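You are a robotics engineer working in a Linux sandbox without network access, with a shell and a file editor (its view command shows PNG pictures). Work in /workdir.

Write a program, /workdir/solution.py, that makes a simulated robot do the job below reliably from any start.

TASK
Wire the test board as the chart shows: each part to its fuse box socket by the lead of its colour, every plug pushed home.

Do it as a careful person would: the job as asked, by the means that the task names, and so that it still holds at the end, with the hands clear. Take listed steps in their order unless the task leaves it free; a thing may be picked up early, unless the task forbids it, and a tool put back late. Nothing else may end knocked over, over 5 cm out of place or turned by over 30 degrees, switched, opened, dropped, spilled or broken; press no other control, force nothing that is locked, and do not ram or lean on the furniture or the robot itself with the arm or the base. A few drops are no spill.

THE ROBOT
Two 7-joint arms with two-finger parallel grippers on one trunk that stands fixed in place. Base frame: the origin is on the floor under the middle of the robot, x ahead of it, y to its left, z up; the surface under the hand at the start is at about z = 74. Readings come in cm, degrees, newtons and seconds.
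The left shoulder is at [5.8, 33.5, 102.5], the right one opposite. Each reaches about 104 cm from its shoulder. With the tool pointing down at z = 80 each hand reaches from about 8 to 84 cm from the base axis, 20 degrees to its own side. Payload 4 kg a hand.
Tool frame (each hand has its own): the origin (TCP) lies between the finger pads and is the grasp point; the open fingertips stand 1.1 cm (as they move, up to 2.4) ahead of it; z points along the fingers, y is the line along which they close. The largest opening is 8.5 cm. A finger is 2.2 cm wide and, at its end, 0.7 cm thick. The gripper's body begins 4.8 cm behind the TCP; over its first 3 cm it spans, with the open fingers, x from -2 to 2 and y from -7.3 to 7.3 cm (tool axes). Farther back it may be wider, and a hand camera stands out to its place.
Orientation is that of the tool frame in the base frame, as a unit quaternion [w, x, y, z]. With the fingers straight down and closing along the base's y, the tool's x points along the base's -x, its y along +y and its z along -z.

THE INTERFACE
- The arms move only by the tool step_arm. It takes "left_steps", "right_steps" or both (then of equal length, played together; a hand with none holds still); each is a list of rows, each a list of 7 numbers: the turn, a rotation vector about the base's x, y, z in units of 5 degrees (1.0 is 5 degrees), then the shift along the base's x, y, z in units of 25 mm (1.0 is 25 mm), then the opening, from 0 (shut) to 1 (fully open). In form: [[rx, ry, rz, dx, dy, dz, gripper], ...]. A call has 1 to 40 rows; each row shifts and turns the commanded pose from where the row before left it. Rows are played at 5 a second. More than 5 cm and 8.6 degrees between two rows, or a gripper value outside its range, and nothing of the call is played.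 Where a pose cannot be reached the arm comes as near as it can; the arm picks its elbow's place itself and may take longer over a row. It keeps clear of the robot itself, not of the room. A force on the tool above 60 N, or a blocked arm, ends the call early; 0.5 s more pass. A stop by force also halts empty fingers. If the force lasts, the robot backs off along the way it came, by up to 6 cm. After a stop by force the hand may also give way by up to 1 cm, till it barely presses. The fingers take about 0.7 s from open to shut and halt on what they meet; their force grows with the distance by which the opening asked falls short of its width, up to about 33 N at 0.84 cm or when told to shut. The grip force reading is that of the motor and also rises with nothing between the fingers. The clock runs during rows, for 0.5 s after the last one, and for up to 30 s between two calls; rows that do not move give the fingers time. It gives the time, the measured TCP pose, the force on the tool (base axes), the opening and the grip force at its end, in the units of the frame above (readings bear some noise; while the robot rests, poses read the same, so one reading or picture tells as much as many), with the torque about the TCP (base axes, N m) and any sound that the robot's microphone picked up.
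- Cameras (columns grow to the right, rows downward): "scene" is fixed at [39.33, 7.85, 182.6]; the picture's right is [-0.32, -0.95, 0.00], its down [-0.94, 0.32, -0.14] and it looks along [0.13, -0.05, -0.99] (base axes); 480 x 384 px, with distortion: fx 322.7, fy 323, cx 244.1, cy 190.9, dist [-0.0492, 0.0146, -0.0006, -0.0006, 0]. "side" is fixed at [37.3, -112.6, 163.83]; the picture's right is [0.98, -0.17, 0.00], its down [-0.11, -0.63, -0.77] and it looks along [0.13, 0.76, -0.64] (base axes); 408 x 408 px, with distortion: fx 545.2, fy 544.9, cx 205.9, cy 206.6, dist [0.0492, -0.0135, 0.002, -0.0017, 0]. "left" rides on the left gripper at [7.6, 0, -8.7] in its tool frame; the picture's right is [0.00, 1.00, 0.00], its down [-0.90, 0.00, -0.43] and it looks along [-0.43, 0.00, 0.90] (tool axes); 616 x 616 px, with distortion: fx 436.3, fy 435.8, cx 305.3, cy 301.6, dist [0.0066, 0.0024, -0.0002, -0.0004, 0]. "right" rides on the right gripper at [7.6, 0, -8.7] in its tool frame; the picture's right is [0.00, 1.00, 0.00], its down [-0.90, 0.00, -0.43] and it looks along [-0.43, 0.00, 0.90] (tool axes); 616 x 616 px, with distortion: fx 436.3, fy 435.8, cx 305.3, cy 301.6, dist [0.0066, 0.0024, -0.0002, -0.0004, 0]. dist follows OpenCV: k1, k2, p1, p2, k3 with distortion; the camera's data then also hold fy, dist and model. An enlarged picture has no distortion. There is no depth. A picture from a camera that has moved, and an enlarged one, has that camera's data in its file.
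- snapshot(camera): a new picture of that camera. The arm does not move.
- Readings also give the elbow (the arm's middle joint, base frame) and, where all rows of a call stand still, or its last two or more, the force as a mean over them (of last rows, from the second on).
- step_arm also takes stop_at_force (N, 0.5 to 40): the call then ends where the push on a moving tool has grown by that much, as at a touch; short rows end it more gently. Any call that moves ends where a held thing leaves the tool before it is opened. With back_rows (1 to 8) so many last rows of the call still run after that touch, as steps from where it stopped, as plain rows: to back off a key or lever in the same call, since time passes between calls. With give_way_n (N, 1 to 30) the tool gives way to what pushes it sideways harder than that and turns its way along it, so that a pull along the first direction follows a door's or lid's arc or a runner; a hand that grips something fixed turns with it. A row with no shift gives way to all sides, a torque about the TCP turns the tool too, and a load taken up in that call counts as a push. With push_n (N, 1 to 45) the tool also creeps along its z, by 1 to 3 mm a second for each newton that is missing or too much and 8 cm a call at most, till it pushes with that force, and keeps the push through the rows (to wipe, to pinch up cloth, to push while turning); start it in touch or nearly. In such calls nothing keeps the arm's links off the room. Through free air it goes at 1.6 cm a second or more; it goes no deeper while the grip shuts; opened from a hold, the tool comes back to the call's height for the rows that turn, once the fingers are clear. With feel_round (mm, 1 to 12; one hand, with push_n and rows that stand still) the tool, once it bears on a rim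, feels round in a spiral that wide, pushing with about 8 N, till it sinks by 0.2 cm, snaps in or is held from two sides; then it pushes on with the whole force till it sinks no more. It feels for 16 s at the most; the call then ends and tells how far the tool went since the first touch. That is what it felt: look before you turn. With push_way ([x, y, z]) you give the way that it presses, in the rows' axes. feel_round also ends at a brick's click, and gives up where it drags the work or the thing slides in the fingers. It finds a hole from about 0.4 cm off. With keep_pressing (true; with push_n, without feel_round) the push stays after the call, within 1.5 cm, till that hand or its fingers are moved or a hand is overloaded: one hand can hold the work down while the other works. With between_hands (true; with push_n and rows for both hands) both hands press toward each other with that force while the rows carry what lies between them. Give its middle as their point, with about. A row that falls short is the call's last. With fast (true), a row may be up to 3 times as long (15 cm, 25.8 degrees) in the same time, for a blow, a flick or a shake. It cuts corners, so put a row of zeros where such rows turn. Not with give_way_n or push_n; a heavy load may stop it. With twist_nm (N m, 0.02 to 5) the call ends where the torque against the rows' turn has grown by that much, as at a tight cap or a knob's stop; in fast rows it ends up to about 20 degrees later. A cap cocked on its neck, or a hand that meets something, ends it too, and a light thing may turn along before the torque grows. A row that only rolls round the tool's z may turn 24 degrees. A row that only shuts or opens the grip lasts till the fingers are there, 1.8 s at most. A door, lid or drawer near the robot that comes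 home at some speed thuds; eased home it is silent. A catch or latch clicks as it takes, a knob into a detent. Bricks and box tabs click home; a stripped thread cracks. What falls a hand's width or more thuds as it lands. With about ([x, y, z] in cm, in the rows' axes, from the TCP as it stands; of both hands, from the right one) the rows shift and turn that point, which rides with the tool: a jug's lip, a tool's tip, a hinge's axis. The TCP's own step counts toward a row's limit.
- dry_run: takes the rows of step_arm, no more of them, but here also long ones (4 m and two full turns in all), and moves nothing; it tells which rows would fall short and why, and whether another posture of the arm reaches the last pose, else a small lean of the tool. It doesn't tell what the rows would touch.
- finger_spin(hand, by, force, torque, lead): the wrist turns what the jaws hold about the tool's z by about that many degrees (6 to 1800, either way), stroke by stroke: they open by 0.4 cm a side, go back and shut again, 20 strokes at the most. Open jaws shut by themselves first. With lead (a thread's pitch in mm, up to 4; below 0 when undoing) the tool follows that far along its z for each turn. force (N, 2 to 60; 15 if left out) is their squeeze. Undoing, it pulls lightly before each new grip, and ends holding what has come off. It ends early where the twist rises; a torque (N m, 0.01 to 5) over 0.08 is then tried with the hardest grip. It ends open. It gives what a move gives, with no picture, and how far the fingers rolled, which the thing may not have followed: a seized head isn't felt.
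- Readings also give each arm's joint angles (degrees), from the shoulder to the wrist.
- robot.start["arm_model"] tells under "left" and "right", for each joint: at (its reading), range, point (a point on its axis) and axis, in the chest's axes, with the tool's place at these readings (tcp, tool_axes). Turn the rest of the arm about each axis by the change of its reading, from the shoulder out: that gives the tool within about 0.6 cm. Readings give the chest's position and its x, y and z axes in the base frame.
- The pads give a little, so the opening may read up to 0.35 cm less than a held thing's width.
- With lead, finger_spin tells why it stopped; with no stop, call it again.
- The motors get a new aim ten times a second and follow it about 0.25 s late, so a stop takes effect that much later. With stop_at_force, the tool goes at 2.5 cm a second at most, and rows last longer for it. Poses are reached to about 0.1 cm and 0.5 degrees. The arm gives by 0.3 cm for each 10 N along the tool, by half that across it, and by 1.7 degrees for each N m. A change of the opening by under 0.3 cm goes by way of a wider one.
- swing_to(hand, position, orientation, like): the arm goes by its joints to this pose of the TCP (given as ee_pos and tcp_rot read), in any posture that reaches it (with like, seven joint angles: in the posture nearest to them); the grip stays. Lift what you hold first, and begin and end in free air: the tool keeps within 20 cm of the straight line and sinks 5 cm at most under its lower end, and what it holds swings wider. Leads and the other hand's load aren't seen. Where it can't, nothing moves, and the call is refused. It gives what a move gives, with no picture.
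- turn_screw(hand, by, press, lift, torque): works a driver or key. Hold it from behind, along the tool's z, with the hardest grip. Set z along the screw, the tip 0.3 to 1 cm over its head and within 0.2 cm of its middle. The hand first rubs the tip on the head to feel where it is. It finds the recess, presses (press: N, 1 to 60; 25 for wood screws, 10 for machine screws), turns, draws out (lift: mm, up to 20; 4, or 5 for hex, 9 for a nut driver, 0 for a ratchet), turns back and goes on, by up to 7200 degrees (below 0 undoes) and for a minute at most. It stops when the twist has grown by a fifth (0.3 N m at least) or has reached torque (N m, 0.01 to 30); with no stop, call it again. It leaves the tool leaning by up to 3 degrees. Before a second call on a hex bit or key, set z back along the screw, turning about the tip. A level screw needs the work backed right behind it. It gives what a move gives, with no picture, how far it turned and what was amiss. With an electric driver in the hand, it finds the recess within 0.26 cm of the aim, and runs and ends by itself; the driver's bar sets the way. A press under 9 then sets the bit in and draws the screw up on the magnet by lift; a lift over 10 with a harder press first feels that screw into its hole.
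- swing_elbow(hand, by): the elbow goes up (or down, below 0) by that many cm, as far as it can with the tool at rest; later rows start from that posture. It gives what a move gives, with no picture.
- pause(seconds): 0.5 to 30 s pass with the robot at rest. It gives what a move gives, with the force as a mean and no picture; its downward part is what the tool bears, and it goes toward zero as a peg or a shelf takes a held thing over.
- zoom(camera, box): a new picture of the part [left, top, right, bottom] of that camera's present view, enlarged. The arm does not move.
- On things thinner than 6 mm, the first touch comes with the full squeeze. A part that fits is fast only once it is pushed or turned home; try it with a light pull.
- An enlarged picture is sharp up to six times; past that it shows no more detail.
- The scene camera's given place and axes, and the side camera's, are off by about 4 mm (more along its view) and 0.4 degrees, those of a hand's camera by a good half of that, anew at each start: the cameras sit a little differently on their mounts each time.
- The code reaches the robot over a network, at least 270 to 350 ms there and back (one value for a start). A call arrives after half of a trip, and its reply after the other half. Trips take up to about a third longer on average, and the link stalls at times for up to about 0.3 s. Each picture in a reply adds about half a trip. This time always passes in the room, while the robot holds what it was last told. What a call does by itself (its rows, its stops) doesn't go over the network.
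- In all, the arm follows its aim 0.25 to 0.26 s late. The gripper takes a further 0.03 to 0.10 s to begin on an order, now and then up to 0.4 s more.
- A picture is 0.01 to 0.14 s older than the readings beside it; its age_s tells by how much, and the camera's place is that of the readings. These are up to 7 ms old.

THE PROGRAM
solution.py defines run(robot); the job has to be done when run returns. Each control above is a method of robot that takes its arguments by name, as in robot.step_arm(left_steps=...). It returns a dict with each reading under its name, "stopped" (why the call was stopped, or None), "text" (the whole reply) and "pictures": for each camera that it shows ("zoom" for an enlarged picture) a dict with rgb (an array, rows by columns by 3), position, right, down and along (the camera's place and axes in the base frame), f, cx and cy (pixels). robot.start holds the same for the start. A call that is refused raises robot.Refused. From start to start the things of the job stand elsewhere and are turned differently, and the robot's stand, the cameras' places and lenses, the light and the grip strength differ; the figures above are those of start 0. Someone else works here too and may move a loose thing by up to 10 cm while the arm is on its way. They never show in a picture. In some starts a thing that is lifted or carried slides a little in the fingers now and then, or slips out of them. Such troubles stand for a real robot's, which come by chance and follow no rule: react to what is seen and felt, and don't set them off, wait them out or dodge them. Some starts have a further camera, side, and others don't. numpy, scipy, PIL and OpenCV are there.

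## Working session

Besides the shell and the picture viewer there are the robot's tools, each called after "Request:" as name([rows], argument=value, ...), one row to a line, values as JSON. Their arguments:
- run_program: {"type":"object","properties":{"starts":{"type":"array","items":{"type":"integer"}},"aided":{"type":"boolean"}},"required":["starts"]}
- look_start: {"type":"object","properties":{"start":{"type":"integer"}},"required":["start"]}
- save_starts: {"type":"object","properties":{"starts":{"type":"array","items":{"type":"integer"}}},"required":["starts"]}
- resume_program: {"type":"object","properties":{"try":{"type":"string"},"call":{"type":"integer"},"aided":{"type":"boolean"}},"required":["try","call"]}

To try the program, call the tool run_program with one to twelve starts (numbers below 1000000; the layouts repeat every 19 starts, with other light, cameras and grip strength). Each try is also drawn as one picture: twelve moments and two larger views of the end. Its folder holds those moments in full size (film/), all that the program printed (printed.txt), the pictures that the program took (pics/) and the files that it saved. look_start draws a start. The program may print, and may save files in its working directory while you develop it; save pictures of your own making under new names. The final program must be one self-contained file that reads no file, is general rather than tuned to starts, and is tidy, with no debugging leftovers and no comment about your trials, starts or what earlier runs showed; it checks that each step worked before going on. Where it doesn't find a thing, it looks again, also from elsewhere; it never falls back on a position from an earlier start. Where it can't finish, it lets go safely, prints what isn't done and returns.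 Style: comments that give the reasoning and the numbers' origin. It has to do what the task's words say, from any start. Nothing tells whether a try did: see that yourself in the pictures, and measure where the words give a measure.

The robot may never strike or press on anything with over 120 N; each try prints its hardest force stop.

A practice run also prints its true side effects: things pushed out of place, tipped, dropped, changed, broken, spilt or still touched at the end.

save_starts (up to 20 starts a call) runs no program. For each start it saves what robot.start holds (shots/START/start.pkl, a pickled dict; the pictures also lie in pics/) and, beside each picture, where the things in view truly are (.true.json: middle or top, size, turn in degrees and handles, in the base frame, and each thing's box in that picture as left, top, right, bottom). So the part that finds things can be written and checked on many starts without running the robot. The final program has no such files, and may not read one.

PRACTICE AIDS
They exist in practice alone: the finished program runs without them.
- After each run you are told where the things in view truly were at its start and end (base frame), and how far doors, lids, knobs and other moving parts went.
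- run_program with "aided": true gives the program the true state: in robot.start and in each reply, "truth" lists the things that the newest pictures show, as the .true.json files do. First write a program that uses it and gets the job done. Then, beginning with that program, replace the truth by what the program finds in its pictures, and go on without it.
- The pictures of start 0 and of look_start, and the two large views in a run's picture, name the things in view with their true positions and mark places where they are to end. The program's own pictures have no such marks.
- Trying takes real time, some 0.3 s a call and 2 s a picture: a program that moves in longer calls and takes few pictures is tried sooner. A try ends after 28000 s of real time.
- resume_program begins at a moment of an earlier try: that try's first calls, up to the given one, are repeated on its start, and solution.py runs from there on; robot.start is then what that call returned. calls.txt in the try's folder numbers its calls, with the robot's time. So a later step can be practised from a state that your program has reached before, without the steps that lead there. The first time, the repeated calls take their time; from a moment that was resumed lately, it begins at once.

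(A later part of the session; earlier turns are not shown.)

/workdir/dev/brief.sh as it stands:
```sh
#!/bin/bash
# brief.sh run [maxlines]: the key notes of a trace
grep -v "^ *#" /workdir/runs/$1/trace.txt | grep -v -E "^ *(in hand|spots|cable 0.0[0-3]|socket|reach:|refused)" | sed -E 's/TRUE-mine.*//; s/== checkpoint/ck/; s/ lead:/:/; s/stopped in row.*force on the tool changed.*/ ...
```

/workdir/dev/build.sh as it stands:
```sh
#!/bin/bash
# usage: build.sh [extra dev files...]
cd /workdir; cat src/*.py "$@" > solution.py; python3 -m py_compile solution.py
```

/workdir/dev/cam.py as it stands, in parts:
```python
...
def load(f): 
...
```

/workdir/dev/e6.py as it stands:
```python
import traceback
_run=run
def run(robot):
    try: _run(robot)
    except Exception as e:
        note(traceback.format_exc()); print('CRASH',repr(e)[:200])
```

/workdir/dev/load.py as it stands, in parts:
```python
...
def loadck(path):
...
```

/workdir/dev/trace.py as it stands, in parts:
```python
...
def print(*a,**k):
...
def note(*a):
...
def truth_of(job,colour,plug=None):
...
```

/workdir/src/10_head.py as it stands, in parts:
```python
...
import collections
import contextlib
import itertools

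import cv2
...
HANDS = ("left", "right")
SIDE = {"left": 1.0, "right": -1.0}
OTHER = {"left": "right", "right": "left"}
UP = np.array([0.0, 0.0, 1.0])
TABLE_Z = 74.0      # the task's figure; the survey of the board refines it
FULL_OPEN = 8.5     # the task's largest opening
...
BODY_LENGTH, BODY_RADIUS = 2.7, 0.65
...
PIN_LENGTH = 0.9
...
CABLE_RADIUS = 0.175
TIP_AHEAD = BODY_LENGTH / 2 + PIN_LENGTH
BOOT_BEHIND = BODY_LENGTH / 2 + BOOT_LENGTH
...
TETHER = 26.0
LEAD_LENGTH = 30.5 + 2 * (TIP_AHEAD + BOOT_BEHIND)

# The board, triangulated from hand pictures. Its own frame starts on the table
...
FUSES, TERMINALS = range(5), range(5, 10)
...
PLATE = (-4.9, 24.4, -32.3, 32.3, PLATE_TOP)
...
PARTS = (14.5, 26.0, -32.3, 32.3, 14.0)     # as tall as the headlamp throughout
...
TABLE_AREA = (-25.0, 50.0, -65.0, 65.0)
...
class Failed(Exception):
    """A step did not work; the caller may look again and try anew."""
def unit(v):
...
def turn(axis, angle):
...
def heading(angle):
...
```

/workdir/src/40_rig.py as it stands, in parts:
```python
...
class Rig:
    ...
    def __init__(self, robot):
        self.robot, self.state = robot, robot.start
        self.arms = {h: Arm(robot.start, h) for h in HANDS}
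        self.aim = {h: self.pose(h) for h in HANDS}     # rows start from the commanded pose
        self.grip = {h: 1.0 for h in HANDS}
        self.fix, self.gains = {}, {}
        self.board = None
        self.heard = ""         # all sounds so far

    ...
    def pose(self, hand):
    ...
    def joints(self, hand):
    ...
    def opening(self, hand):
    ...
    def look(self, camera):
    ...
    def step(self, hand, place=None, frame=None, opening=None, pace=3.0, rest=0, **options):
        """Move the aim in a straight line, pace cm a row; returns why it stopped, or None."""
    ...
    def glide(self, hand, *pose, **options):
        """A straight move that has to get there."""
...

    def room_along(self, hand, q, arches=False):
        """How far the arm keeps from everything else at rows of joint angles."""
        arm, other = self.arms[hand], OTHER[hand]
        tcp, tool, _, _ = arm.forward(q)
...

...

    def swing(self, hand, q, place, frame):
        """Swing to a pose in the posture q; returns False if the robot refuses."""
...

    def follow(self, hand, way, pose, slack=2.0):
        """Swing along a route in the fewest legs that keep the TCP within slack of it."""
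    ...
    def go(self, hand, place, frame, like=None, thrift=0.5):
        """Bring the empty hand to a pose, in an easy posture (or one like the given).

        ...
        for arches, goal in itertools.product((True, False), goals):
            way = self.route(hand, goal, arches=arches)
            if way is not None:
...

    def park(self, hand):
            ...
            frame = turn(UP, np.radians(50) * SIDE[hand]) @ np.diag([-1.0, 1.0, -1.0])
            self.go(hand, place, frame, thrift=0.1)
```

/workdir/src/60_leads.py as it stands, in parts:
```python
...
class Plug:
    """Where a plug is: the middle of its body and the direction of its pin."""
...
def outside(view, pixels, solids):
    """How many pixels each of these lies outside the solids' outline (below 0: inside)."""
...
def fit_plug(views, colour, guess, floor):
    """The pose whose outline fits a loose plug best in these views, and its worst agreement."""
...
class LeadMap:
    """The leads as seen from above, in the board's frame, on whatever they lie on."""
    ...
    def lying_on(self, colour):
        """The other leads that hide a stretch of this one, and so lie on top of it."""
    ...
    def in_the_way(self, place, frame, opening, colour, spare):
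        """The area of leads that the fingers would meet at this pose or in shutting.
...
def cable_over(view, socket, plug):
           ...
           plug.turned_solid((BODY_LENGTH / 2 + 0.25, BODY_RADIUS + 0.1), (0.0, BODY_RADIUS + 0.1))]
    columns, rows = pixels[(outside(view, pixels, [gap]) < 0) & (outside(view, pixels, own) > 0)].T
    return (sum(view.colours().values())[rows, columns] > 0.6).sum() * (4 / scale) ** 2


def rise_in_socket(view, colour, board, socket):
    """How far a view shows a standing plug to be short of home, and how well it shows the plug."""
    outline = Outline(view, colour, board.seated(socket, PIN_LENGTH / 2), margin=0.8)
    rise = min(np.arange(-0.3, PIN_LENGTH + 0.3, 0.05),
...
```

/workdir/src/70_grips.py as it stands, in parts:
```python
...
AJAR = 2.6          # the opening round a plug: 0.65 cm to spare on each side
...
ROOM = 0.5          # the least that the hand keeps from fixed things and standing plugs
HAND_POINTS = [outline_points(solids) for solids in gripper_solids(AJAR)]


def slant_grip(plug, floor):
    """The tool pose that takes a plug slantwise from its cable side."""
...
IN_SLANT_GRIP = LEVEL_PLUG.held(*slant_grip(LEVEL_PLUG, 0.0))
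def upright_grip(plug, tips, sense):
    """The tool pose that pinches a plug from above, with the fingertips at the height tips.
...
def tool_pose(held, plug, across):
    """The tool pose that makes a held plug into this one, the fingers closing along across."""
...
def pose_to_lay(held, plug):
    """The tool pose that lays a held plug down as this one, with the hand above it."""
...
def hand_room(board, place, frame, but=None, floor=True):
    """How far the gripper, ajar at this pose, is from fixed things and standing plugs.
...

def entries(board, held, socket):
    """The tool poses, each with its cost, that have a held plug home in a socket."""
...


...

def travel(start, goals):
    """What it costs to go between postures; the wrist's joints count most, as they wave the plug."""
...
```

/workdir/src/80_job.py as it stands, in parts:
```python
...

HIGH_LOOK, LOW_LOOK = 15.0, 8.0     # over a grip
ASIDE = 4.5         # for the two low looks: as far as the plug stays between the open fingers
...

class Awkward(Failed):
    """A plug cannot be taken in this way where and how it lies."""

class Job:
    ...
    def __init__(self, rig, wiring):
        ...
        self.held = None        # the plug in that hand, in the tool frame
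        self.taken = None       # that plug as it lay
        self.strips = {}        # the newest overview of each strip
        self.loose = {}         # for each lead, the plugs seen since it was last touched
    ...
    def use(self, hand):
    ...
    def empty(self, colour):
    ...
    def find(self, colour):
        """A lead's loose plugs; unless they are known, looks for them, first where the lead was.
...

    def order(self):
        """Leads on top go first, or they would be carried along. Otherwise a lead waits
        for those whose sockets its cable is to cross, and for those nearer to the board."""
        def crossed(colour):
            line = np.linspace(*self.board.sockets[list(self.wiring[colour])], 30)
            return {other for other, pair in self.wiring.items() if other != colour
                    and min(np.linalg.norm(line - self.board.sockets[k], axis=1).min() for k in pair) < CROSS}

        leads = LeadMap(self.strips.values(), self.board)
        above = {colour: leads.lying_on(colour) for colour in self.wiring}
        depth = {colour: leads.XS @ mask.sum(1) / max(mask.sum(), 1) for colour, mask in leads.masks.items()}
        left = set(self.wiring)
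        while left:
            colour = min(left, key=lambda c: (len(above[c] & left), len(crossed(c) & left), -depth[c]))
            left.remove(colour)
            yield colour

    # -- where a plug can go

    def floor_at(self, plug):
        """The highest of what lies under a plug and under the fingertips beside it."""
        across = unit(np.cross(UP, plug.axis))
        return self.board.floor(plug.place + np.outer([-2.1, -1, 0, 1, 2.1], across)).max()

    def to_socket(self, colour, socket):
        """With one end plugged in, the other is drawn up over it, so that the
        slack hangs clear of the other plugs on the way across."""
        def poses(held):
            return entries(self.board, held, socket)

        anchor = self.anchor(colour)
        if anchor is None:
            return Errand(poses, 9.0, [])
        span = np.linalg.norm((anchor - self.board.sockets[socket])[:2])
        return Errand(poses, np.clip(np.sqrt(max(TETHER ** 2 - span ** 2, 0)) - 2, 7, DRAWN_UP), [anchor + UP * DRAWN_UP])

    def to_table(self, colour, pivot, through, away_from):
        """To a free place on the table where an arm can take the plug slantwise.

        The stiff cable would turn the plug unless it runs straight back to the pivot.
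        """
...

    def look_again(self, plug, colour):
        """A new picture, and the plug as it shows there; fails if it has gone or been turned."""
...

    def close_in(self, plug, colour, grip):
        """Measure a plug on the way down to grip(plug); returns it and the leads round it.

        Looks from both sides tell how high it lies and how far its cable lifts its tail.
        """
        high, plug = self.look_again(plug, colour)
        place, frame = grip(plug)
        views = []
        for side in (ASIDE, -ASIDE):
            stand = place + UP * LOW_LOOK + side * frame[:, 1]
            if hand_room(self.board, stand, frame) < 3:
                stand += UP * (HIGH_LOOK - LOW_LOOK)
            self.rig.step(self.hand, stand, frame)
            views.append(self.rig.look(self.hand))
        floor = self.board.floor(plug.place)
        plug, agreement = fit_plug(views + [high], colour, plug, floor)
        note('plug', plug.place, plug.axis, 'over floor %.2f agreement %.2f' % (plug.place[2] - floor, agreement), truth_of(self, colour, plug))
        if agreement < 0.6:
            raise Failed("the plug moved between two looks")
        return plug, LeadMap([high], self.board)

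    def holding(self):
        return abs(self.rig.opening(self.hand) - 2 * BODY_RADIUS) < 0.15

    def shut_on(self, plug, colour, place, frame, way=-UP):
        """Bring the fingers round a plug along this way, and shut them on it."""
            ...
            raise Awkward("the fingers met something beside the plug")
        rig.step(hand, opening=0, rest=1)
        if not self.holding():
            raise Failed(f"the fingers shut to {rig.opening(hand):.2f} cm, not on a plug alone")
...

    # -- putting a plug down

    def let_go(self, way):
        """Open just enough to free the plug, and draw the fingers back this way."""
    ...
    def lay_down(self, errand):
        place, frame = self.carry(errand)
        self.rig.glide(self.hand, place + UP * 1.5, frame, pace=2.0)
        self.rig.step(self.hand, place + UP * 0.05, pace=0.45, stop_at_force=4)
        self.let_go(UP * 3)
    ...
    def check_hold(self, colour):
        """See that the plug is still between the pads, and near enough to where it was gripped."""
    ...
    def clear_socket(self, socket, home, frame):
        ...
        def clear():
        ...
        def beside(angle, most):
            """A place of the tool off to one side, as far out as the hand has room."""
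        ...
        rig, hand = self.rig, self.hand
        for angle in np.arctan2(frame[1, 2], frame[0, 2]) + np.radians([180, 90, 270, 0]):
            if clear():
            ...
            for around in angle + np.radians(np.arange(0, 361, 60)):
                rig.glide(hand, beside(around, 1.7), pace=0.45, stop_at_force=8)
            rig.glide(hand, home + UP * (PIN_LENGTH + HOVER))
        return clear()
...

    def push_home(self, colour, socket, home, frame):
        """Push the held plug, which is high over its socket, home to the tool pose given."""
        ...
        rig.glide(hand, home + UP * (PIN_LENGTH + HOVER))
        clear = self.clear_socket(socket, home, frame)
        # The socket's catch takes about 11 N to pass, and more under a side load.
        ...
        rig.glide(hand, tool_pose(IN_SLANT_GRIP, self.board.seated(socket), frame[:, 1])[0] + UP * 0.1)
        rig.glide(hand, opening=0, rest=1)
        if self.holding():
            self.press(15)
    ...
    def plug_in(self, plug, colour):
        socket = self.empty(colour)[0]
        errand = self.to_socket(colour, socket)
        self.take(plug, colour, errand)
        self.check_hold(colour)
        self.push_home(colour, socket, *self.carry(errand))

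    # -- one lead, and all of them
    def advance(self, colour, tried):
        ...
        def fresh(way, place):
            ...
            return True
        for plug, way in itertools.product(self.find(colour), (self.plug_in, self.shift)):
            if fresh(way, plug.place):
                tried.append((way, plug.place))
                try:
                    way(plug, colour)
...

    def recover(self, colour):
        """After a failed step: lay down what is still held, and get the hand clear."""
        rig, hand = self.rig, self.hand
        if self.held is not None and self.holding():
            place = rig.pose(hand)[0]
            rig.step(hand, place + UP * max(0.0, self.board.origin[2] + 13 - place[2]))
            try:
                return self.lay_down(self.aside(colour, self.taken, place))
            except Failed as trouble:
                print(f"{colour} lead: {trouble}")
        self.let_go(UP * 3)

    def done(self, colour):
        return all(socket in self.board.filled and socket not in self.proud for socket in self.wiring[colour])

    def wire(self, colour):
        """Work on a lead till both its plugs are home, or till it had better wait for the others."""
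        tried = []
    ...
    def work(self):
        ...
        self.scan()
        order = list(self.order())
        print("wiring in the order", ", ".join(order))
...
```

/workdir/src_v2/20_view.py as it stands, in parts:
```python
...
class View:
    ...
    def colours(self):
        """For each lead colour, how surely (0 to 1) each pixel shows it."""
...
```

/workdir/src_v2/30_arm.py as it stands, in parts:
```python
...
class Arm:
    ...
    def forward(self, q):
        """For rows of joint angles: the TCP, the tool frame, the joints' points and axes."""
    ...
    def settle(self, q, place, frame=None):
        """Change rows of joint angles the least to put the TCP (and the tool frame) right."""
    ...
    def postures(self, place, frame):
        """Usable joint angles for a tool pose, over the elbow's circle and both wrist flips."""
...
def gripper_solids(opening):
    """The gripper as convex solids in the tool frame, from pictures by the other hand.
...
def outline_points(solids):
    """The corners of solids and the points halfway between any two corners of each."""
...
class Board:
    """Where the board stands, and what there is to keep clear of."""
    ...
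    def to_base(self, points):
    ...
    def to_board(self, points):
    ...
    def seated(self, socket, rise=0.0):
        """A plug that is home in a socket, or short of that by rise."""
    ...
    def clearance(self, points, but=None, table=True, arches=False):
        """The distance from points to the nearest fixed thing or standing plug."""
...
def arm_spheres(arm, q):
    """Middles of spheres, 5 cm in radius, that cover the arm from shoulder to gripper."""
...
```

```bash
cd /workdir && cp -r src src_v3 && python3 - <<'EOF'
import re
def sub(path,old,new,count=1):
    s=open(path).read(); assert s.count(old)>=1,(path,old); open(path,'w').write(s.replace(old,new,count))
# ---- rig
p='src/40_rig.py'
sub(p,'''        self.grip = {h: 1.0 for h in HANDS}
''','''        self.grip = {h: 1.0 for h in HANDS}
        self.parked = {h: self.joints(h) for h in HANDS}    # how each arm last stood by
''')
s=open(p).read()
a=s.index('    def room_along('); b=s.index('    def swing(')
s=s[:a]+'''    def room_along(self, hand, q, arches=False, later=False):
        """How far the arm keeps from everything else at rows of joint angles.

        later asks for a time when the other arm is parked and the fingers hold a plug.
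        """
        arm, other = self.arms[hand], OTHER[hand]
        tcp, tool, _, _ = arm.forward(q)
        fingers, rest = gripper_solids(2 * BODY_RADIUS if later else min(self.opening(hand), FULL_OPEN))
        corners = np.vstack(fingers + rest) @ tool.transpose(0, 2, 1) + tcp[:, None]
        spheres = arm_spheres(arm, q)
        if self.board is None:      # until the board is found, keep over its tallest part
            room = np.minimum(corners[..., 2].min(1), spheres[..., 2].min(1) - 5) - TABLE_Z - PARTS[4]
        else:
            room = np.minimum(self.board.clearance(corners, arches=arches).min(1),
                              self.board.clearance(spheres, arches=arches).min(1) - 7)
        theirs = (self.parked[other] if later else self.joints(other))[None]
        theirs = np.vstack([arm_spheres(self.arms[other], theirs)[0], self.arms[other].forward(theirs)[0]])
        mine = np.concatenate([spheres, tcp[:, None]], 1)
        apart = np.linalg.norm(mine[:, :, None] - theirs, axis=3).min((1, 2))
        # The arms stand on a shelf at the table's height, on columns some 5 cm in radius.
        columns = (corners - arm.shoulder)[..., [0, 2]].max(2).min(1) - 7
        return np.min([room, apart - 17, columns], axis=0)

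    def route(self, hand, start, goal, through=(), rises=(None, 0, 7, 14, 22), **setting):
        """Joint angles along a clear way from one posture to another, or None.

        The joints move evenly, and are then bent so that the TCP passes through
        the given points, raised by the first of the rises that is high enough
        (None: not bent at all). setting goes to room_along.
        """
        arm = self.arms[hand]
        share = np.linspace(0, 1, 33)
        even = start + share[:, None] * (goal - start)
        ends = arm.forward(even[[0, -1]])[0]
        knots = np.vstack([ends[0], *through, ends[1]])
        gone = np.r_[0, np.cumsum(np.linalg.norm(np.diff(knots, axis=0), axis=1) + 0.01)]
        line = np.stack([np.interp(share * gone[-1], gone, v) for v in knots.T], 1)
        # Near its ends a way need keep no more room than the ends themselves have.
        at_ends = self.room_along(hand, even[[0, -1]], **setting)
        wanted = np.minimum(3.0, np.minimum(at_ends[0] - 0.5 + 15 * share,
                                            at_ends[1] - 0.5 + 15 * (1 - share)))
        for rise in rises:
            q = even
            if rise is not None:
                track = line + UP * rise * np.sin(np.pi * share)[:, None] ** 0.6
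                q = arm.settle(even, track)
                if np.linalg.norm(arm.forward(q)[0] - track, axis=1).max() > 1:
                    continue
            within = ((q > arm.limits[:, 0] + 0.03) & (q < arm.limits[:, 1] - 0.03))[1:].all()
            smooth = np.abs(np.diff(q, axis=0)).max() < 0.3
            if (within and smooth and np.abs(arm.forward(q)[0][:, 1]).max() < 68
                    and (self.room_along(hand, q, **setting) >= wanted).all()):
                return q
        return None

'''+s[b:]
s=s.replace("way = self.route(hand, goal, arches=arches)","way = self.route(hand, self.joints(hand), goal, arches=arches)")
s=s.replace('''            self.go(hand, place, frame, thrift=0.1)
''','''            self.go(hand, place, frame, thrift=0.1)
            self.parked[hand] = self.joints(hand)
''')
open(p,'w').write(s)

# ---- leads
p='src/60_leads.py'
sub(p,'''    columns, rows = pixels[(outside(view, pixels, [gap]) < 0) & (outside(view, pixels, own) > 0)].T
    return (sum(view.colours().values())[rows, columns] > 0.6).sum() * (4 / scale) ** 2
''','''    columns, rows = pixels[(outside(view, pixels, [gap]) < 0) & (outside(view, pixels, own) > 0)].T
    # What looks much thicker than a cable would at the socket is nearer to the camera.
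    disc = cv2.getStructuringElement(cv2.MORPH_ELLIPSE, (int(3.2 * CABLE_RADIUS * scale) | 1,) * 2)
    thin = [cv2.morphologyEx((sureness > 0.6).astype(np.uint8), cv2.MORPH_TOPHAT, disc)
            for sureness in view.colours().values()]
    return np.any(thin, axis=0)[rows, columns].sum() * (4 / scale) ** 2
''')

# ---- grips
p='src/70_grips.py'
s=open(p).read()
s=s.replace('''HAND_POINTS = [outline_points(solids) for solids in gripper_solids(AJAR)]
''','''LIFT = 8.0          # over a grip on the table: the plug shows whole between the open fingers from here
HAND_POINTS = [outline_points(solids) for solids in gripper_solids(AJAR)]

# A pose of the tool, the point from which it is reached by straight moves, and what it costs.
Stop = collections.namedtuple("Stop", "place frame over cost")


def from_above(place, frame, cost=0.0):
    return Stop(place, frame, place + UP * LIFT, cost)
''')
a=s.index('def entries('); b=s.index('def travel(')
s=s[:a]+'''def crowding(board, socket, azimuth):
    """How much the other plugs and their cables are in the way of a hand at a socket.

    Seen from above, the hand lies low from the socket back to its camera.
    """
    def apart(some, others):
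        return np.linalg.norm((some[:, None] - others)[..., :2], axis=2).min()

    hand = board.sockets[socket] - np.outer(np.arange(14), heading(azimuth))
    others = {k: colour for k, colour in board.filled.items() if k != socket}
    gaps = np.array([apart(hand, board.sockets[[k]]) for k in others])
    # A neighbour in the fuse row, 4 cm off, counts 1; one under the hand is all but ruled out.
    cost = (np.clip((6.5 - gaps) / 2.5, 0, None) ** 2).sum() + 20 * (gaps < 3).sum()
    for j, k in itertools.combinations(others, 2):
        if others[j] == others[k]:
            arch = np.linspace(board.sockets[j], board.sockets[k], 25)
            # An arch is some 9 cm high and may lean over by as much.
            cost += max(0.0, 4 - apart(hand, arch)) / 2 + (socket in TERMINALS) * max(0.0, 9 - apart(hand[:1], arch))
    return cost


def entries(board, held, socket, offset):
    """The stops that have a held plug home in a socket, each reached from this offset."""
    widest = 45 if socket in FUSES else 90      # a hand along the fuse row would lie on the neighbours
    stops = []
    for azimuth in board.yaw + np.radians(np.arange(-widest, widest + 1, 15)):
        place, frame = tool_pose(held, board.seated(socket), np.cross(UP, heading(azimuth)))
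        room = hand_room(board, place, frame, socket)
        if room > ROOM:
            stops.append(Stop(place, frame, place + offset,
                              crowding(board, socket, azimuth) + 4 * max(0.0, 0.8 - room)))
    return stops


def postures_over(arm, stops):
    """An arm's postures for going in to any of these stops: rows of (which, cost, joint angles)."""
    rows = [np.empty((0, 9))]
    for which, stop in enumerate(stops):
        q, cost = arm.postures(stop.over, stop.frame)
        if len(q):
            cost = cost + stop.cost + arm.strain(arm.settle(q, stop.place, stop.frame))
            rows.append(np.c_[np.full(len(q), which), cost, q][np.isfinite(cost)])
    return np.vstack(rows)


'''+s[b:]
open(p,'w').write(s)

# ---- job
p='src/80_job.py'
s=open(p).read()
a=s.index('HIGH_LOOK, LOW_LOOK'); b=s.index('class Awkward')
s=s[:a]+'''ASIDE = 4.5         # for the looks from both sides: as far as the plug stays between the open fingers
HOVER = 0.45        # the pin's tip over the socket's top before the push
GATE = 9.0          # in front of the fuse row, where no cable arches: a lead's first plug comes down here
DRAWN_UP = 19.0     # over a lead's standing plug; the rest of the cable goes in bends
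STRIPS = (36, 11, -11, -36)     # an overview shows 25 cm to either side of these

# Where a held plug is to go: stops(held) gives the stops to choose from. The way there
# leads through the points in through, and may be raised by any of the rises.
Errand = collections.namedtuple("Errand", "stops through rises")
FREE, TIED = (0, 5, 10, 15), (0, 2)     # the rises for a loose lead, and with its other end plugged in


'''+s[b:]
s=s.replace('''        self.taken = None       # that plug as it lay
''','''        self.trailing = None    # where the other plug of a loose lead lay when that one was taken
''')
a=s.index('    def order(self)'); b=s.index('    def look_again(')
s=s[:a]+'''    def order(self):
        """The order of the leads that has least in each one's way, on the table and on the board."""
        leads = LeadMap(self.strips.values(), self.board)
        above = {colour: leads.lying_on(colour) for colour in self.wiring}
        middle = {colour: np.array([leads.XS @ mask.sum(1), leads.YS @ mask.sum(0)]) / max(mask.sum(), 1)
                  for colour, mask in leads.masks.items()}

        @functools.lru_cache(None)
        def hindrance(colour, waiting):
            board = Board(*self.board.origin, self.board.yaw)
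            board.filled = {k: c for c, pair in self.wiring.items() if c not in waiting for k in pair}
            # A lead on top would be carried along; one nearer to the board only gets this one laid across it.
            cost = 20 * len(above[colour] & waiting) + 1.5 * sum(
                middle[c][0] > middle[colour][0] and abs(middle[c][1] - middle[colour][1]) < 25 for c in waiting)
            for socket in self.wiring[colour]:
                cost += min((stop.cost for stop in entries(board, IN_SLANT_GRIP, socket, UP)), default=50)
                board.filled[socket] = colour
            return cost

        return min(itertools.permutations(self.wiring),
                   key=lambda order: sum(hindrance(c, frozenset(order[i:])) for i, c in enumerate(order)))

    # -- where a plug can go

    def floor_at(self, plug):
        """The highest of what lies under a plug and under the fingertips beside it."""
        across = unit(np.cross(UP, plug.axis))
        return self.board.floor(plug.place + np.outer([-2.1, -1, 0, 1, 2.1], across)).max()

    def to_socket(self, colour):
        """A lead's first plug comes in low from the front, which pushes other cables
        aside and leaves its other plug out on the table. The second is drawn up over
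        the first, so that the slack hangs clear of the other plugs on the way across."""
        socket, anchor = self.empty(colour)[0], self.anchor(colour)
        if anchor is None:
            offset, through, rises = self.board.frame @ [-GATE, 0, PIN_LENGTH + 1.5], [], FREE
        else:
            span = np.linalg.norm((anchor - self.board.sockets[socket])[:2])
            offset = UP * np.clip(np.sqrt(max(TETHER ** 2 - span ** 2, 0)) - 2, 7, DRAWN_UP)
            through, rises = [anchor + UP * DRAWN_UP], TIED
        return Errand(lambda held: entries(self.board, held, socket, offset), through, rises)

    def to_table(self, colour, pivot, through, away_from):
        """To a free place on the table from which the lead can be plugged in.

        The stiff cable would turn the plug unless it runs straight back to the
        pivot: the lead's standing plug, or its loose one, which is drawn along.
        """
        board, tied = self.board, self.anchor(colour) is not None
        leads = LeadMap(self.strips.values(), board)
        lying = [other for other in self.wiring if other != colour and self.empty(other)]
        fuse, spots = board.sockets[self.wiring[colour][0]], []
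        for angle, radius in itertools.product(np.radians(np.arange(0, 360, 5)), (22, 24.5, 27) if tied else (36, 39, 42)):
            laid = Plug(np.r_[pivot[:2], board.origin[2] + BODY_RADIUS] + radius * heading(angle), heading(angle))
            ends = [laid] if tied else [laid, Plug(laid.place - STRETCHED * laid.axis, -laid.axis)]
            x, y, _ = board.to_board([plug.place for plug in ends]).T
            if x.min() < TABLE_AREA[0] + 3 or x.max() > PLATE[0] - 3 or np.abs(y).max() > 48:
                continue
            plug = min(ends, key=lambda plug: np.linalg.norm(plug.place - fuse))     # the next to be taken
            free = min(leads.room(lying, board.to_board([p.place + s * p.axis for s in (-1, 0, 1)])).min()
                       for p in (laid, plug))
            # A plug that is let go may roll or turn, so more room than the hand needs counts.
            room = min(hand_room(board, *slant_grip(Plug(plug.place, turn(UP, off) @ plug.axis), 0.0))
                       for off in (-0.2, 0.2))
            grip = from_above(*slant_grip(plug, 0.0))
            strain = min(postures_over(arm, [grip])[:, 1].min(initial=np.inf) for arm in self.rig.arms.values())
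            cost = (4 * max(0.0, 2.6 - free) + max(0.0, 4 - free) + 6 * max(0.0, 1.5 - room)
                    + max(0.0, 5 - np.linalg.norm(laid.place - away_from)))
            spots.append((cost + strain, cost, laid, plug, grip))
        onward, good = self.to_socket(colour), []
        for rough, cost, laid, plug, grip in sorted(spots, key=lambda spot: spot[0])[:24]:
            if np.isfinite(rough) and len(good) < 8:
                good += [(cost + way[0], laid) for way in itertools.islice(self.ways(plug, [grip], onward), 1)]
        note('spots', [(round(float(c), 1), board.to_board(p.place)[:2]) for c, p in good[:3]])
        return Errand(lambda held: [from_above(*pose_to_lay(held, laid), cost) for cost, laid in good],
                      through, TIED if tied else FREE)

    def aside(self, colour, place):
        """To the table, for a plug that is at this place."""
        anchor, over_board = self.anchor(colour), self.board.to_board(place)[0] > PLATE[0]
        if anchor is not None:
            return self.to_table(colour, anchor, [anchor + UP * DRAWN_UP] if over_board else [], place)
        behind = (self.trailing - place) * [1, 1, 0]
        return self.to_table(colour, place + unit(behind) * min(np.linalg.norm(behind), STRETCHED), [], place)

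    def plan(self, hand, start, errand, stops, goals, **setting):
        """The way from a posture to over one of the stops, and that stop; or None."""
        for row in goals[np.argsort(goals[:, 1] + travel(start, goals[:, 2:]))[:10]]:
            way = self.rig.route(hand, start, row[2:], errand.through, errand.rises, **setting)
            if way is not None:
                return way, stops[int(row[0])]
        return None

    def carry(self, errand):
        """Bring the held plug over its goal; returns the stop that it is to go in to."""
        rig, hand, stops = self.rig, self.hand, errand.stops(self.held)
        plan = self.plan(hand, rig.joints(hand), errand, stops, postures_over(rig.arms[hand], stops))
        if plan is None:
            raise Failed("there is no clear way for the plug")
        way, stop = plan
        rig.follow(hand, way, (stop.over, stop.frame))
        return stop

    # -- taking a plug

    def ways(self, plug, grips, errand):
        """The ways to take a plug by one of these stops and go on with the errand, easiest first.

        Each is (cost, hand, which stop, posture over it).
        """
        rig, choices = self.rig, []
        for which, grip in enumerate(grips):
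            stops = errand.stops(plug.held(grip.place, grip.frame))
            for hand, arm in rig.arms.items():
                starts = postures_over(arm, [grip])
                goals = postures_over(arm, stops) if len(starts) else []
                if len(goals):
                    cost = (starts[:, 1] + 0.3 * (hand != self.hand)
                            + (goals[:, 1] + travel(starts[:, None, 2:], goals[:, 2:])).min(1))
                    choices += [(cost[i], hand, which, starts[i, 2:], stops, goals) for i in np.argsort(cost)[:12:2]]
        for cost, hand, which, q, stops, goals in sorted(choices, key=lambda choice: choice[0])[:14]:
            arm, grip = rig.arms[hand], grips[which]
            links = arm_spheres(arm, arm.settle(q[None], grip.place, grip.frame))
            if (self.board.clearance(links).min() > 6 and rig.room_along(hand, q[None], later=True)[0] > 1
                    and self.plan(hand, q, errand, stops, goals, later=True)):
                yield cost, hand, which, q

    def reach_for(self, plug, grips, errand):
        """Bring a hand over one of a plug's grips, ready for the errand; returns which grip that is."""
        for cost, hand, which, q in self.ways(plug, grips, errand):
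            self.use(hand)
            note('reach', hand, round(cost, 2), np.degrees(q).round())
            with contextlib.suppress(Failed):
                self.rig.go(hand, grips[which].over, grips[which].frame, like=q)
                return which
        raise Awkward("no arm has room to take the plug")

'''+s[b:]
a=s.index('    def close_in('); b=s.index('    def holding(')
s=s[:a]+'''    def close_in(self, plug, colour, grip):
        """Measure a plug from over the stop grip(plug); returns it and the leads round it.

        Looks from both sides tell how high it lies and how far its cable lifts its tail.
        """
        middle, plug = self.look_again(plug, colour)
        _, frame, over, _ = grip(plug)
        views = [middle]
        for side in (ASIDE, -ASIDE):
            stand = over + side * frame[:, 1]
            if hand_room(self.board, stand, frame) < 3:
                stand += UP * 5
            self.rig.step(self.hand, stand, frame)
            views.append(self.rig.look(self.hand))
        floor = self.board.floor(plug.place)
        plug, agreement = fit_plug(views, colour, plug, floor)
        note('plug', self.board.to_board(plug.place), plug.axis, 'over floor %.2f agreement %.2f' % (plug.place[2] - floor, agreement), truth_of(self, colour, plug))
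        if agreement < 0.6:
            raise Failed("the plug moved between two looks")
        return plug, LeadMap([middle], self.board)

'''+s[b:]
a=s.index('    def shut_on('); b=s.index('    # -- putting a plug down')
s=s[:a]+'''    def shut_on(self, plug, grip):
        """Bring the fingers in round a plug, and shut them on it."""
        rig, hand, way = self.rig, self.hand, unit(grip.place - grip.over)
        rig.glide(hand, grip.over, grip.frame, opening=AJAR)
        rig.glide(hand, grip.place - 1.8 * way)
        if rig.step(hand, grip.place, pace=0.45, stop_at_force=5) and (grip.place - rig.pose(hand)[0]) @ way > 0.2:
            raise Awkward("the fingers met something beside the plug")
        rig.step(hand, opening=0, rest=1)
        if not self.holding():
            raise Failed(f"the fingers shut to {rig.opening(hand):.2f} cm, not on a plug alone")
        # Shutting centres the plug between the pads and leaves the rest of its pose alone.
        held = plug.held(*rig.pose(hand))
        self.held = Plug(held.place * [1, 0, 1], held.axis * [1, 0, 1])

    def take(self, plug, colour, errand):
        """Lift a lying plug in the slantwise grip, which can stand it in a socket."""
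        def grip(plug):
            place, frame = slant_grip(plug, self.floor_at(plug))
            if hand_room(self.board, place, frame) < ROOM or place[2] > slant_grip(plug, 0.0)[0][2] + 0.15:
                raise Awkward("the hand has no room at the plug")
            return from_above(place, frame)

        self.reach_for(plug, [grip(plug)], errand)
        plug, leads = self.close_in(plug, colour, grip)
        stop = grip(plug)
        if not -0.55 < plug.axis[2] < 0.12:
            raise Awkward("the plug lies too steeply")
        if leads.in_the_way(stop.place, stop.frame, AJAR, colour, BODY_RADIUS + 0.35) > 0.05:
            raise Awkward("a cable lies too close to the plug")
        self.shut_on(plug, stop)
        self.rig.glide(self.hand, stop.over, pace=2.0)

    def shift(self, plug, colour):
        """Pinch a plug from above, which needs less room, and lay it in a free place."""
        def grip(plug, sense):
            # The tips stay over any cable beside the plug, yet under the plug's widest part.
            tips = max(self.floor_at(plug) + 0.1, plug.place[2] - 0.25)
            place, frame = upright_grip(plug, tips, sense)
            if tips > plug.place[2] or hand_room(self.board, place, frame) < ROOM:
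                raise Awkward("the fingers have no room at the plug")
            return from_above(place, frame)

        grips = {}
        for sense in (1, -1):
            with contextlib.suppress(Awkward):
                grips[sense] = grip(plug, sense)
        if not grips:
            raise Awkward("the fingers have no room at the plug")
        errand = self.aside(colour, plug.place)
        sense = list(grips)[self.reach_for(plug, list(grips.values()), errand)]
        plug, _ = self.close_in(plug, colour, lambda plug: grip(plug, sense))
        stop = grip(plug, sense)
        self.shut_on(plug, stop)
        self.rig.glide(self.hand, stop.over, pace=2.0)
        self.lay_down(errand)

    def unplug(self, colour, socket):
        """Pull a standing plug and lay it on the table; a loose other end is lifted out after it."""
        rig, board, plug = self.rig, self.board, self.board.seated(socket)
        grips = [stop._replace(over=stop.place - 15 * stop.frame[:, 2])
                 for stop in entries(board, IN_SLANT_GRIP, socket, UP)]
        self.trailing = board.to_base([-14, np.copysign(32, self.side[colour]), 0])
        del board.filled[socket]    # the way on is planned for when it is out
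        if self.anchor(colour) is None:
            errand = self.to_table(colour, self.trailing, [plug.tail + UP * 28, self.trailing + UP * (STRETCHED + 4)],
                                   plug.place)
        else:
            errand = self.aside(colour, plug.place)
        board.filled[socket] = colour
        stop = grips[self.reach_for(plug, grips, errand)]
        self.shut_on(plug, stop)
        del board.filled[socket]
        self.proud.discard(socket)
        rig.glide(self.hand, stop.place + UP * 2, pace=0.5)
        rig.glide(self.hand, stop.place + UP * 7, pace=2.0)
        self.lay_down(errand)

'''+s[b:]
s=s.replace('''        place, frame = self.carry(errand)
        self.rig.glide(self.hand, place + UP * 1.5, frame, pace=2.0)
''','''        place = self.carry(errand).place
        self.rig.glide(self.hand, place + UP * 1.5, pace=2.0)
''')
s=s.replace('''        for angle in np.arctan2(frame[1, 2], frame[0, 2]) + np.radians([180, 90, 270, 0]):''','''        for angle in np.arctan2(frame[1, 2], frame[0, 2]) + np.radians([180, 90, 270]):''')
s=s.replace('''                rig.glide(hand, beside(around, 1.7), pace=0.45, stop_at_force=8)
''','''                if rig.step(hand, beside(around, 1.7), pace=0.45, stop_at_force=8):
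                    break
''')
a=s.index('    def push_home('); b=s.index('        clear = self.clear_socket')
s=s[:a]+'''    def push_home(self, colour, socket, stop):
        """Push the held plug home from over its stop."""
        rig, hand, home, frame = self.rig, self.hand, stop.place, stop.frame
        hover = home + UP * (PIN_LENGTH + HOVER)
        down = np.r_[stop.over[:2], hover[2]]
        rig.glide(hand, down + UP, pace=2.0)
        self.check_hold(colour)
        rig.glide(hand, down)
        rig.glide(hand, hover, pace=0.5, stop_at_force=10)
'''+s[b:]
s=s.replace('''        rig.glide(hand, opening=0, rest=1)
        if self.holding():''','''        rig.step(hand, opening=0, rest=1)
        if self.holding():''')
s=s.replace('''        socket = self.empty(colour)[0]
        errand = self.to_socket(colour, socket)
        self.take(plug, colour, errand)
        self.check_hold(colour)
        self.push_home(colour, socket, *self.carry(errand))
''','''        errand = self.to_socket(colour)
        self.take(plug, colour, errand)
        self.check_hold(colour)
        self.push_home(colour, self.empty(colour)[0], self.carry(errand))
''')
s=s.replace('''        for plug, way in itertools.product(self.find(colour), (self.plug_in, self.shift)):
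            if fresh(way, plug.place):
                tried.append((way, plug.place))
''','''        # With the far end plugged in first, a near end that lies badly would stay as it lies.
        plugs = self.find(colour)
        for way, plug in ([(self.plug_in, plug) for plug in plugs[:1]] + [(self.shift, plug) for plug in plugs]
                          + [(self.plug_in, plug) for plug in plugs[1:]]):
            if fresh(way, plug.place):
                tried.append((way, plug.place))
                self.trailing = next((other.place for other in plugs if other is not plug),
                                     plug.place - STRETCHED * plug.axis)
''')
a=s.index('    def recover('); b=s.index('    def done(')
s=s[:a]+'''    def recover(self, colour):
        """After a failed step: lay down what is still held, never on the board, and get the hand clear."""
        rig, hand = self.rig, self.hand
        if self.held is not None and self.holding():
            place = rig.pose(hand)[0]
            rig.step(hand, place + UP * max(0.0, self.board.origin[2] + 13 - place[2]))
            try:
                return self.lay_down(self.aside(colour, place))
            except Failed as trouble:
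                print(f"{colour} lead: {trouble}")
            place, anchor = rig.pose(hand)[0], self.anchor(colour)
            front = self.board.to_base([-17, self.board.to_board(place if anchor is None else anchor)[1], 2])
            rig.step(hand, np.r_[front[:2], max(place[2], self.board.origin[2] + 15)], pace=1.5)
            rig.step(hand, front, pace=0.5, stop_at_force=4)
        self.let_go(UP * 3)

'''+s[b:]
s=s.replace("order = list(self.order())","order = self.order()")
open(p,'w').write(s)
p='src/10_head.py'
sub(p,"import contextlib\n","import contextlib\nimport functools\n")
sub(p,"LEAD_LENGTH = 30.5 + 2 * (TIP_AHEAD + BOOT_BEHIND)\n","STRETCHED = 30.5 + 2 * BOOT_BEHIND      # from plug to plug of a straight lead\n")
EOF
grep -n "LEAD_LENGTH\|CARRY\|HIGH_LOOK\|LOW_LOOK\|self.taken\|\.route(" src/*.py; sed -n 185,245p src/50_survey.py
```

```text
src/40_rig.py:207:            way = self.route(hand, self.joints(hand), goal, arches=arches)
src/80_job.py:172:            way = self.rig.route(hand, start, row[2:], errand.through, errand.rises, **setting)
    """Find the board, calibrate the cameras on its sockets and read the chart."""
    views = [rig.view_of(camera, picture) for camera, picture in rig.robot.start["pictures"].items()]
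    for hand in HANDS:
        rig.park(hand)
    scene = rig.look("scene")
    try:
        rig.board = find_board([scene] + views)
    except Failed:
        for hand in HANDS:
            views.append(rig.look_from(hand, np.array([60.0, 12 * SIDE[hand], TABLE_Z]),
                                       [(45, 0, 25), (42, -20 * SIDE[hand], 35)]))
            rig.park(hand)
        rig.board = find_board(views)
    rig.gains["scene"] = grey_gains([scene], rig.board)

    # Turning and tilting a hand between pictures tells its camera's offset from the board's.
    sightings, shifts = [], {}
    for hand in HANDS:
        s, offsets = SIDE[hand], []
        rig.park(OTHER[hand])
        for y, stands in ((14, [(27, 35 * s, 5), (27, 25 * s, 15), (27, 10 * s, 20)]),
                          (10, [(32, 0, 12), (30, 0, 25)]),
                          (4, [(22, 0, 50), (22, -15 * s, 50)]),
                          (6, [(24, -65 * s, 48), (24, -45 * s, 48)])):
            try:
                view = rig.look_from(hand, rig.board.to_base([4, y * s, TERMINAL_TOP]), stands)
            except Failed:
                continue
            sightings.append((hand, view))
            offsets.append(view.tool[0] - rig.pose(hand)[0])
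        rig.gains[hand] = grey_gains([view for h, view in sightings if h == hand], rig.board)
        shifts[hand] = np.mean(offsets, axis=0)
    for reach in (1.5, 0.4):
        found = []
        for hand, view in sightings:
            corrected = View(view.picture, rig.fix.get(hand, np.zeros(9)))
            corrected.hidden = view.hidden
            found.append((hand, corrected, find_sockets(corrected, rig.board, reach)))
        if min(sum(len(f) for h, _, f in found if h == hand) for hand in HANDS) < 10:
            raise Failed("too few sockets were seen")
        rig.board, rig.fix, miss = adjust(rig.board, [(h, v.picture, f) for h, v, f in found], shifts)
    print(f"board at {rig.board.origin.round(2)}, turned {np.degrees(rig.board.yaw):.1f} degrees; "
          f"sockets fit to {miss:.2f} px")
    if miss > 1.5:
        raise Failed("the sockets do not fit the board")
    labels = read_labels([view for _, view, _ in found], rig.board)

    for hand, distance, azimuth, slant in (("right", 50, 8, 50), ("right", 54, 15, 45),
                                           ("left", 50, -8, 50), ("left", 56, -15, 45)):
        try:
            rig.park(OTHER[hand])
            view = rig.look_from(hand, rig.board.to_base([32, 0, 11]),
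                                 [(distance, azimuth, slant), (distance, 2 * azimuth, slant + 6)])
            return match_chart(read_chart(view, rig.board), labels)
        except Failed as trouble:
            print(f"looking at the chart again: {trouble}")
    raise Failed("the chart could not be read")
```

```bash
cd /workdir && dev/build.sh dev/trace.py dev/e6.py
cat > v/t7.py <<'EOF'
exec(open('/workdir/dev/load.py').read())
def note(*a): pass
def first(s):
    run=f'016_start{s}' if glob.glob(f'runs/016_start{s}') else f'013_start{s}'
    job,what=loadck(sorted(glob.glob(f'runs/{run}/ck*.pkl'),key=lambda p:int(p.split('ck')[-1][:-4]))[0]); rig=job.rig
    rig.parked={}
    for h in HANDS:
        q,c=rig.arms[h].postures(np.array([34.0,56.0*SIDE[h],114.0]),turn(UP,np.radians(50)*SIDE[h])@np.diag([-1.,1,-1])); rig.parked[h]=q[c.argmin()]
    job.trailing=None; job.proud=set()
    return job
if __name__=='__main__':
  for s in range(16):
    job=first(s); t=time.time(); order=job.order(); out=[]
    for c in order:
        fuse=job.board.sockets[job.wiring[c][0]]
        plug=min(job.loose[c],key=lambda p:np.linalg.norm(p.place-fuse)); place,frame=slant_grip(plug,job.floor_at(plug))
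        ok=hand_room(job.board,place,frame)>=ROOM and place[2]<=slant_grip(plug,0.0)[0][2]+.15
        w=next(job.ways(plug,[from_above(place,frame)],job.to_socket(c)),None) if ok else None
        job.board.filled[job.wiring[c][0]]=c
        e=job.to_table(c,job.anchor(c),[],np.zeros(3)); st=e.stops(IN_SLANT_GRIP)
        out.append(f"{c[0]}:{'%s%.1f'%(w[1][0],w[0]) if w else 'ARM' if ok else 'ROOM'}/{len(st)}@{min([x.cost for x in st],default=99):.1f}")
        job.board.filled[job.wiring[c][1]]=c
    print(s,job.board.origin[:2].round(),' '.join(out),'%.0fs'%(time.time()-t))
EOF
python3 v/t7.py
```

```text
0 [62. -5.] o:l1.6/8@1.5 g:r1.6/8@1.3 y:l2.5/8@1.4 b:l3.5/8@2.9 r:r3.0/8@1.1 19s
1 [57.  0.] o:l2.2/8@1.7 g:r1.7/8@1.0 y:l3.0/8@1.6 b:l3.7/8@1.1 r:r3.2/8@1.2 20s
2 [ 52. -10.] g:r2.9/8@2.0 b:l4.2/8@1.4 o:l4.0/8@1.8 y:ROOM/8@1.2 r:ARM/8@1.1 21s
3 [57.  5.] o:l3.3/8@1.2 y:l3.0/8@1.4 r:ROOM/8@1.3 g:r3.1/8@0.9 b:l4.2/8@0.9 20s
4 [62.  0.] o:l1.9/8@2.0 y:l2.4/8@1.9 r:r2.5/8@1.3 g:r1.8/8@1.1 b:l3.5/8@1.2 18s
5 [52. -0.] o:ARM/8@1.7 g:r2.1/8@0.8 y:l3.4/8@1.3 b:l5.1/8@1.0 r:r6.4/8@1.2 20s
6 [52.  0.] o:ARM/8@1.4 g:r2.1/8@0.8 y:l3.1/8@1.7 b:l5.7/8@1.0 r:r7.1/8@1.2 22s
7 [57.  0.] o:l2.3/8@1.6 y:l2.9/8@1.9 r:r3.2/8@1.2 g:r2.1/8@1.0 b:l5.4/8@1.1 20s
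8 [52. -5.] o:l1.8/8@1.4 y:ROOM/8@1.2 r:r5.6/8@1.1 g:r5.2/8@0.9 b:l5.1/8@1.8 21s
9 [52.  0.] o:l3.4/8@1.7 g:r2.1/8@0.8 y:l3.5/8@1.3 b:l5.6/8@1.0 r:r6.3/8@1.2 21s
10 [ 57. -10.] o:l1.7/8@1.2 g:ROOM/8@1.9 y:l2.9/8@1.2 b:l4.4/8@1.4 r:r6.6/8@1.1 20s
11 [47. 10.] g:r3.4/8@1.7 b:l6.2/8@1.7 o:ARM/8@2.3 y:l9.9/8@0.9 r:l12.0/8@1.1 20s
12 [62. -5.] o:l1.3/8@1.6 g:ROOM/8@1.3 y:l2.7/8@1.4 b:l3.7/8@2.9 r:r2.9/8@1.1 19s
13 [52. 10.] o:l5.1/8@0.9 y:l4.3/8@1.0 r:r3.4/8@1.2 g:r3.4/8@0.9 b:l6.5/8@0.9 19s
14 [57. -0.] o:l3.2/8@1.8 y:l2.6/8@1.5 r:r3.1/8@1.2 g:r1.7/8@1.0 b:l4.0/8@1.1 18s
15 [52.  0.] y:l2.4/8@1.2 o:l4.1/8@3.4 r:r5.5/8@1.4 g:ROOM/8@0.8 b:l4.8/8@1.0 20s
```

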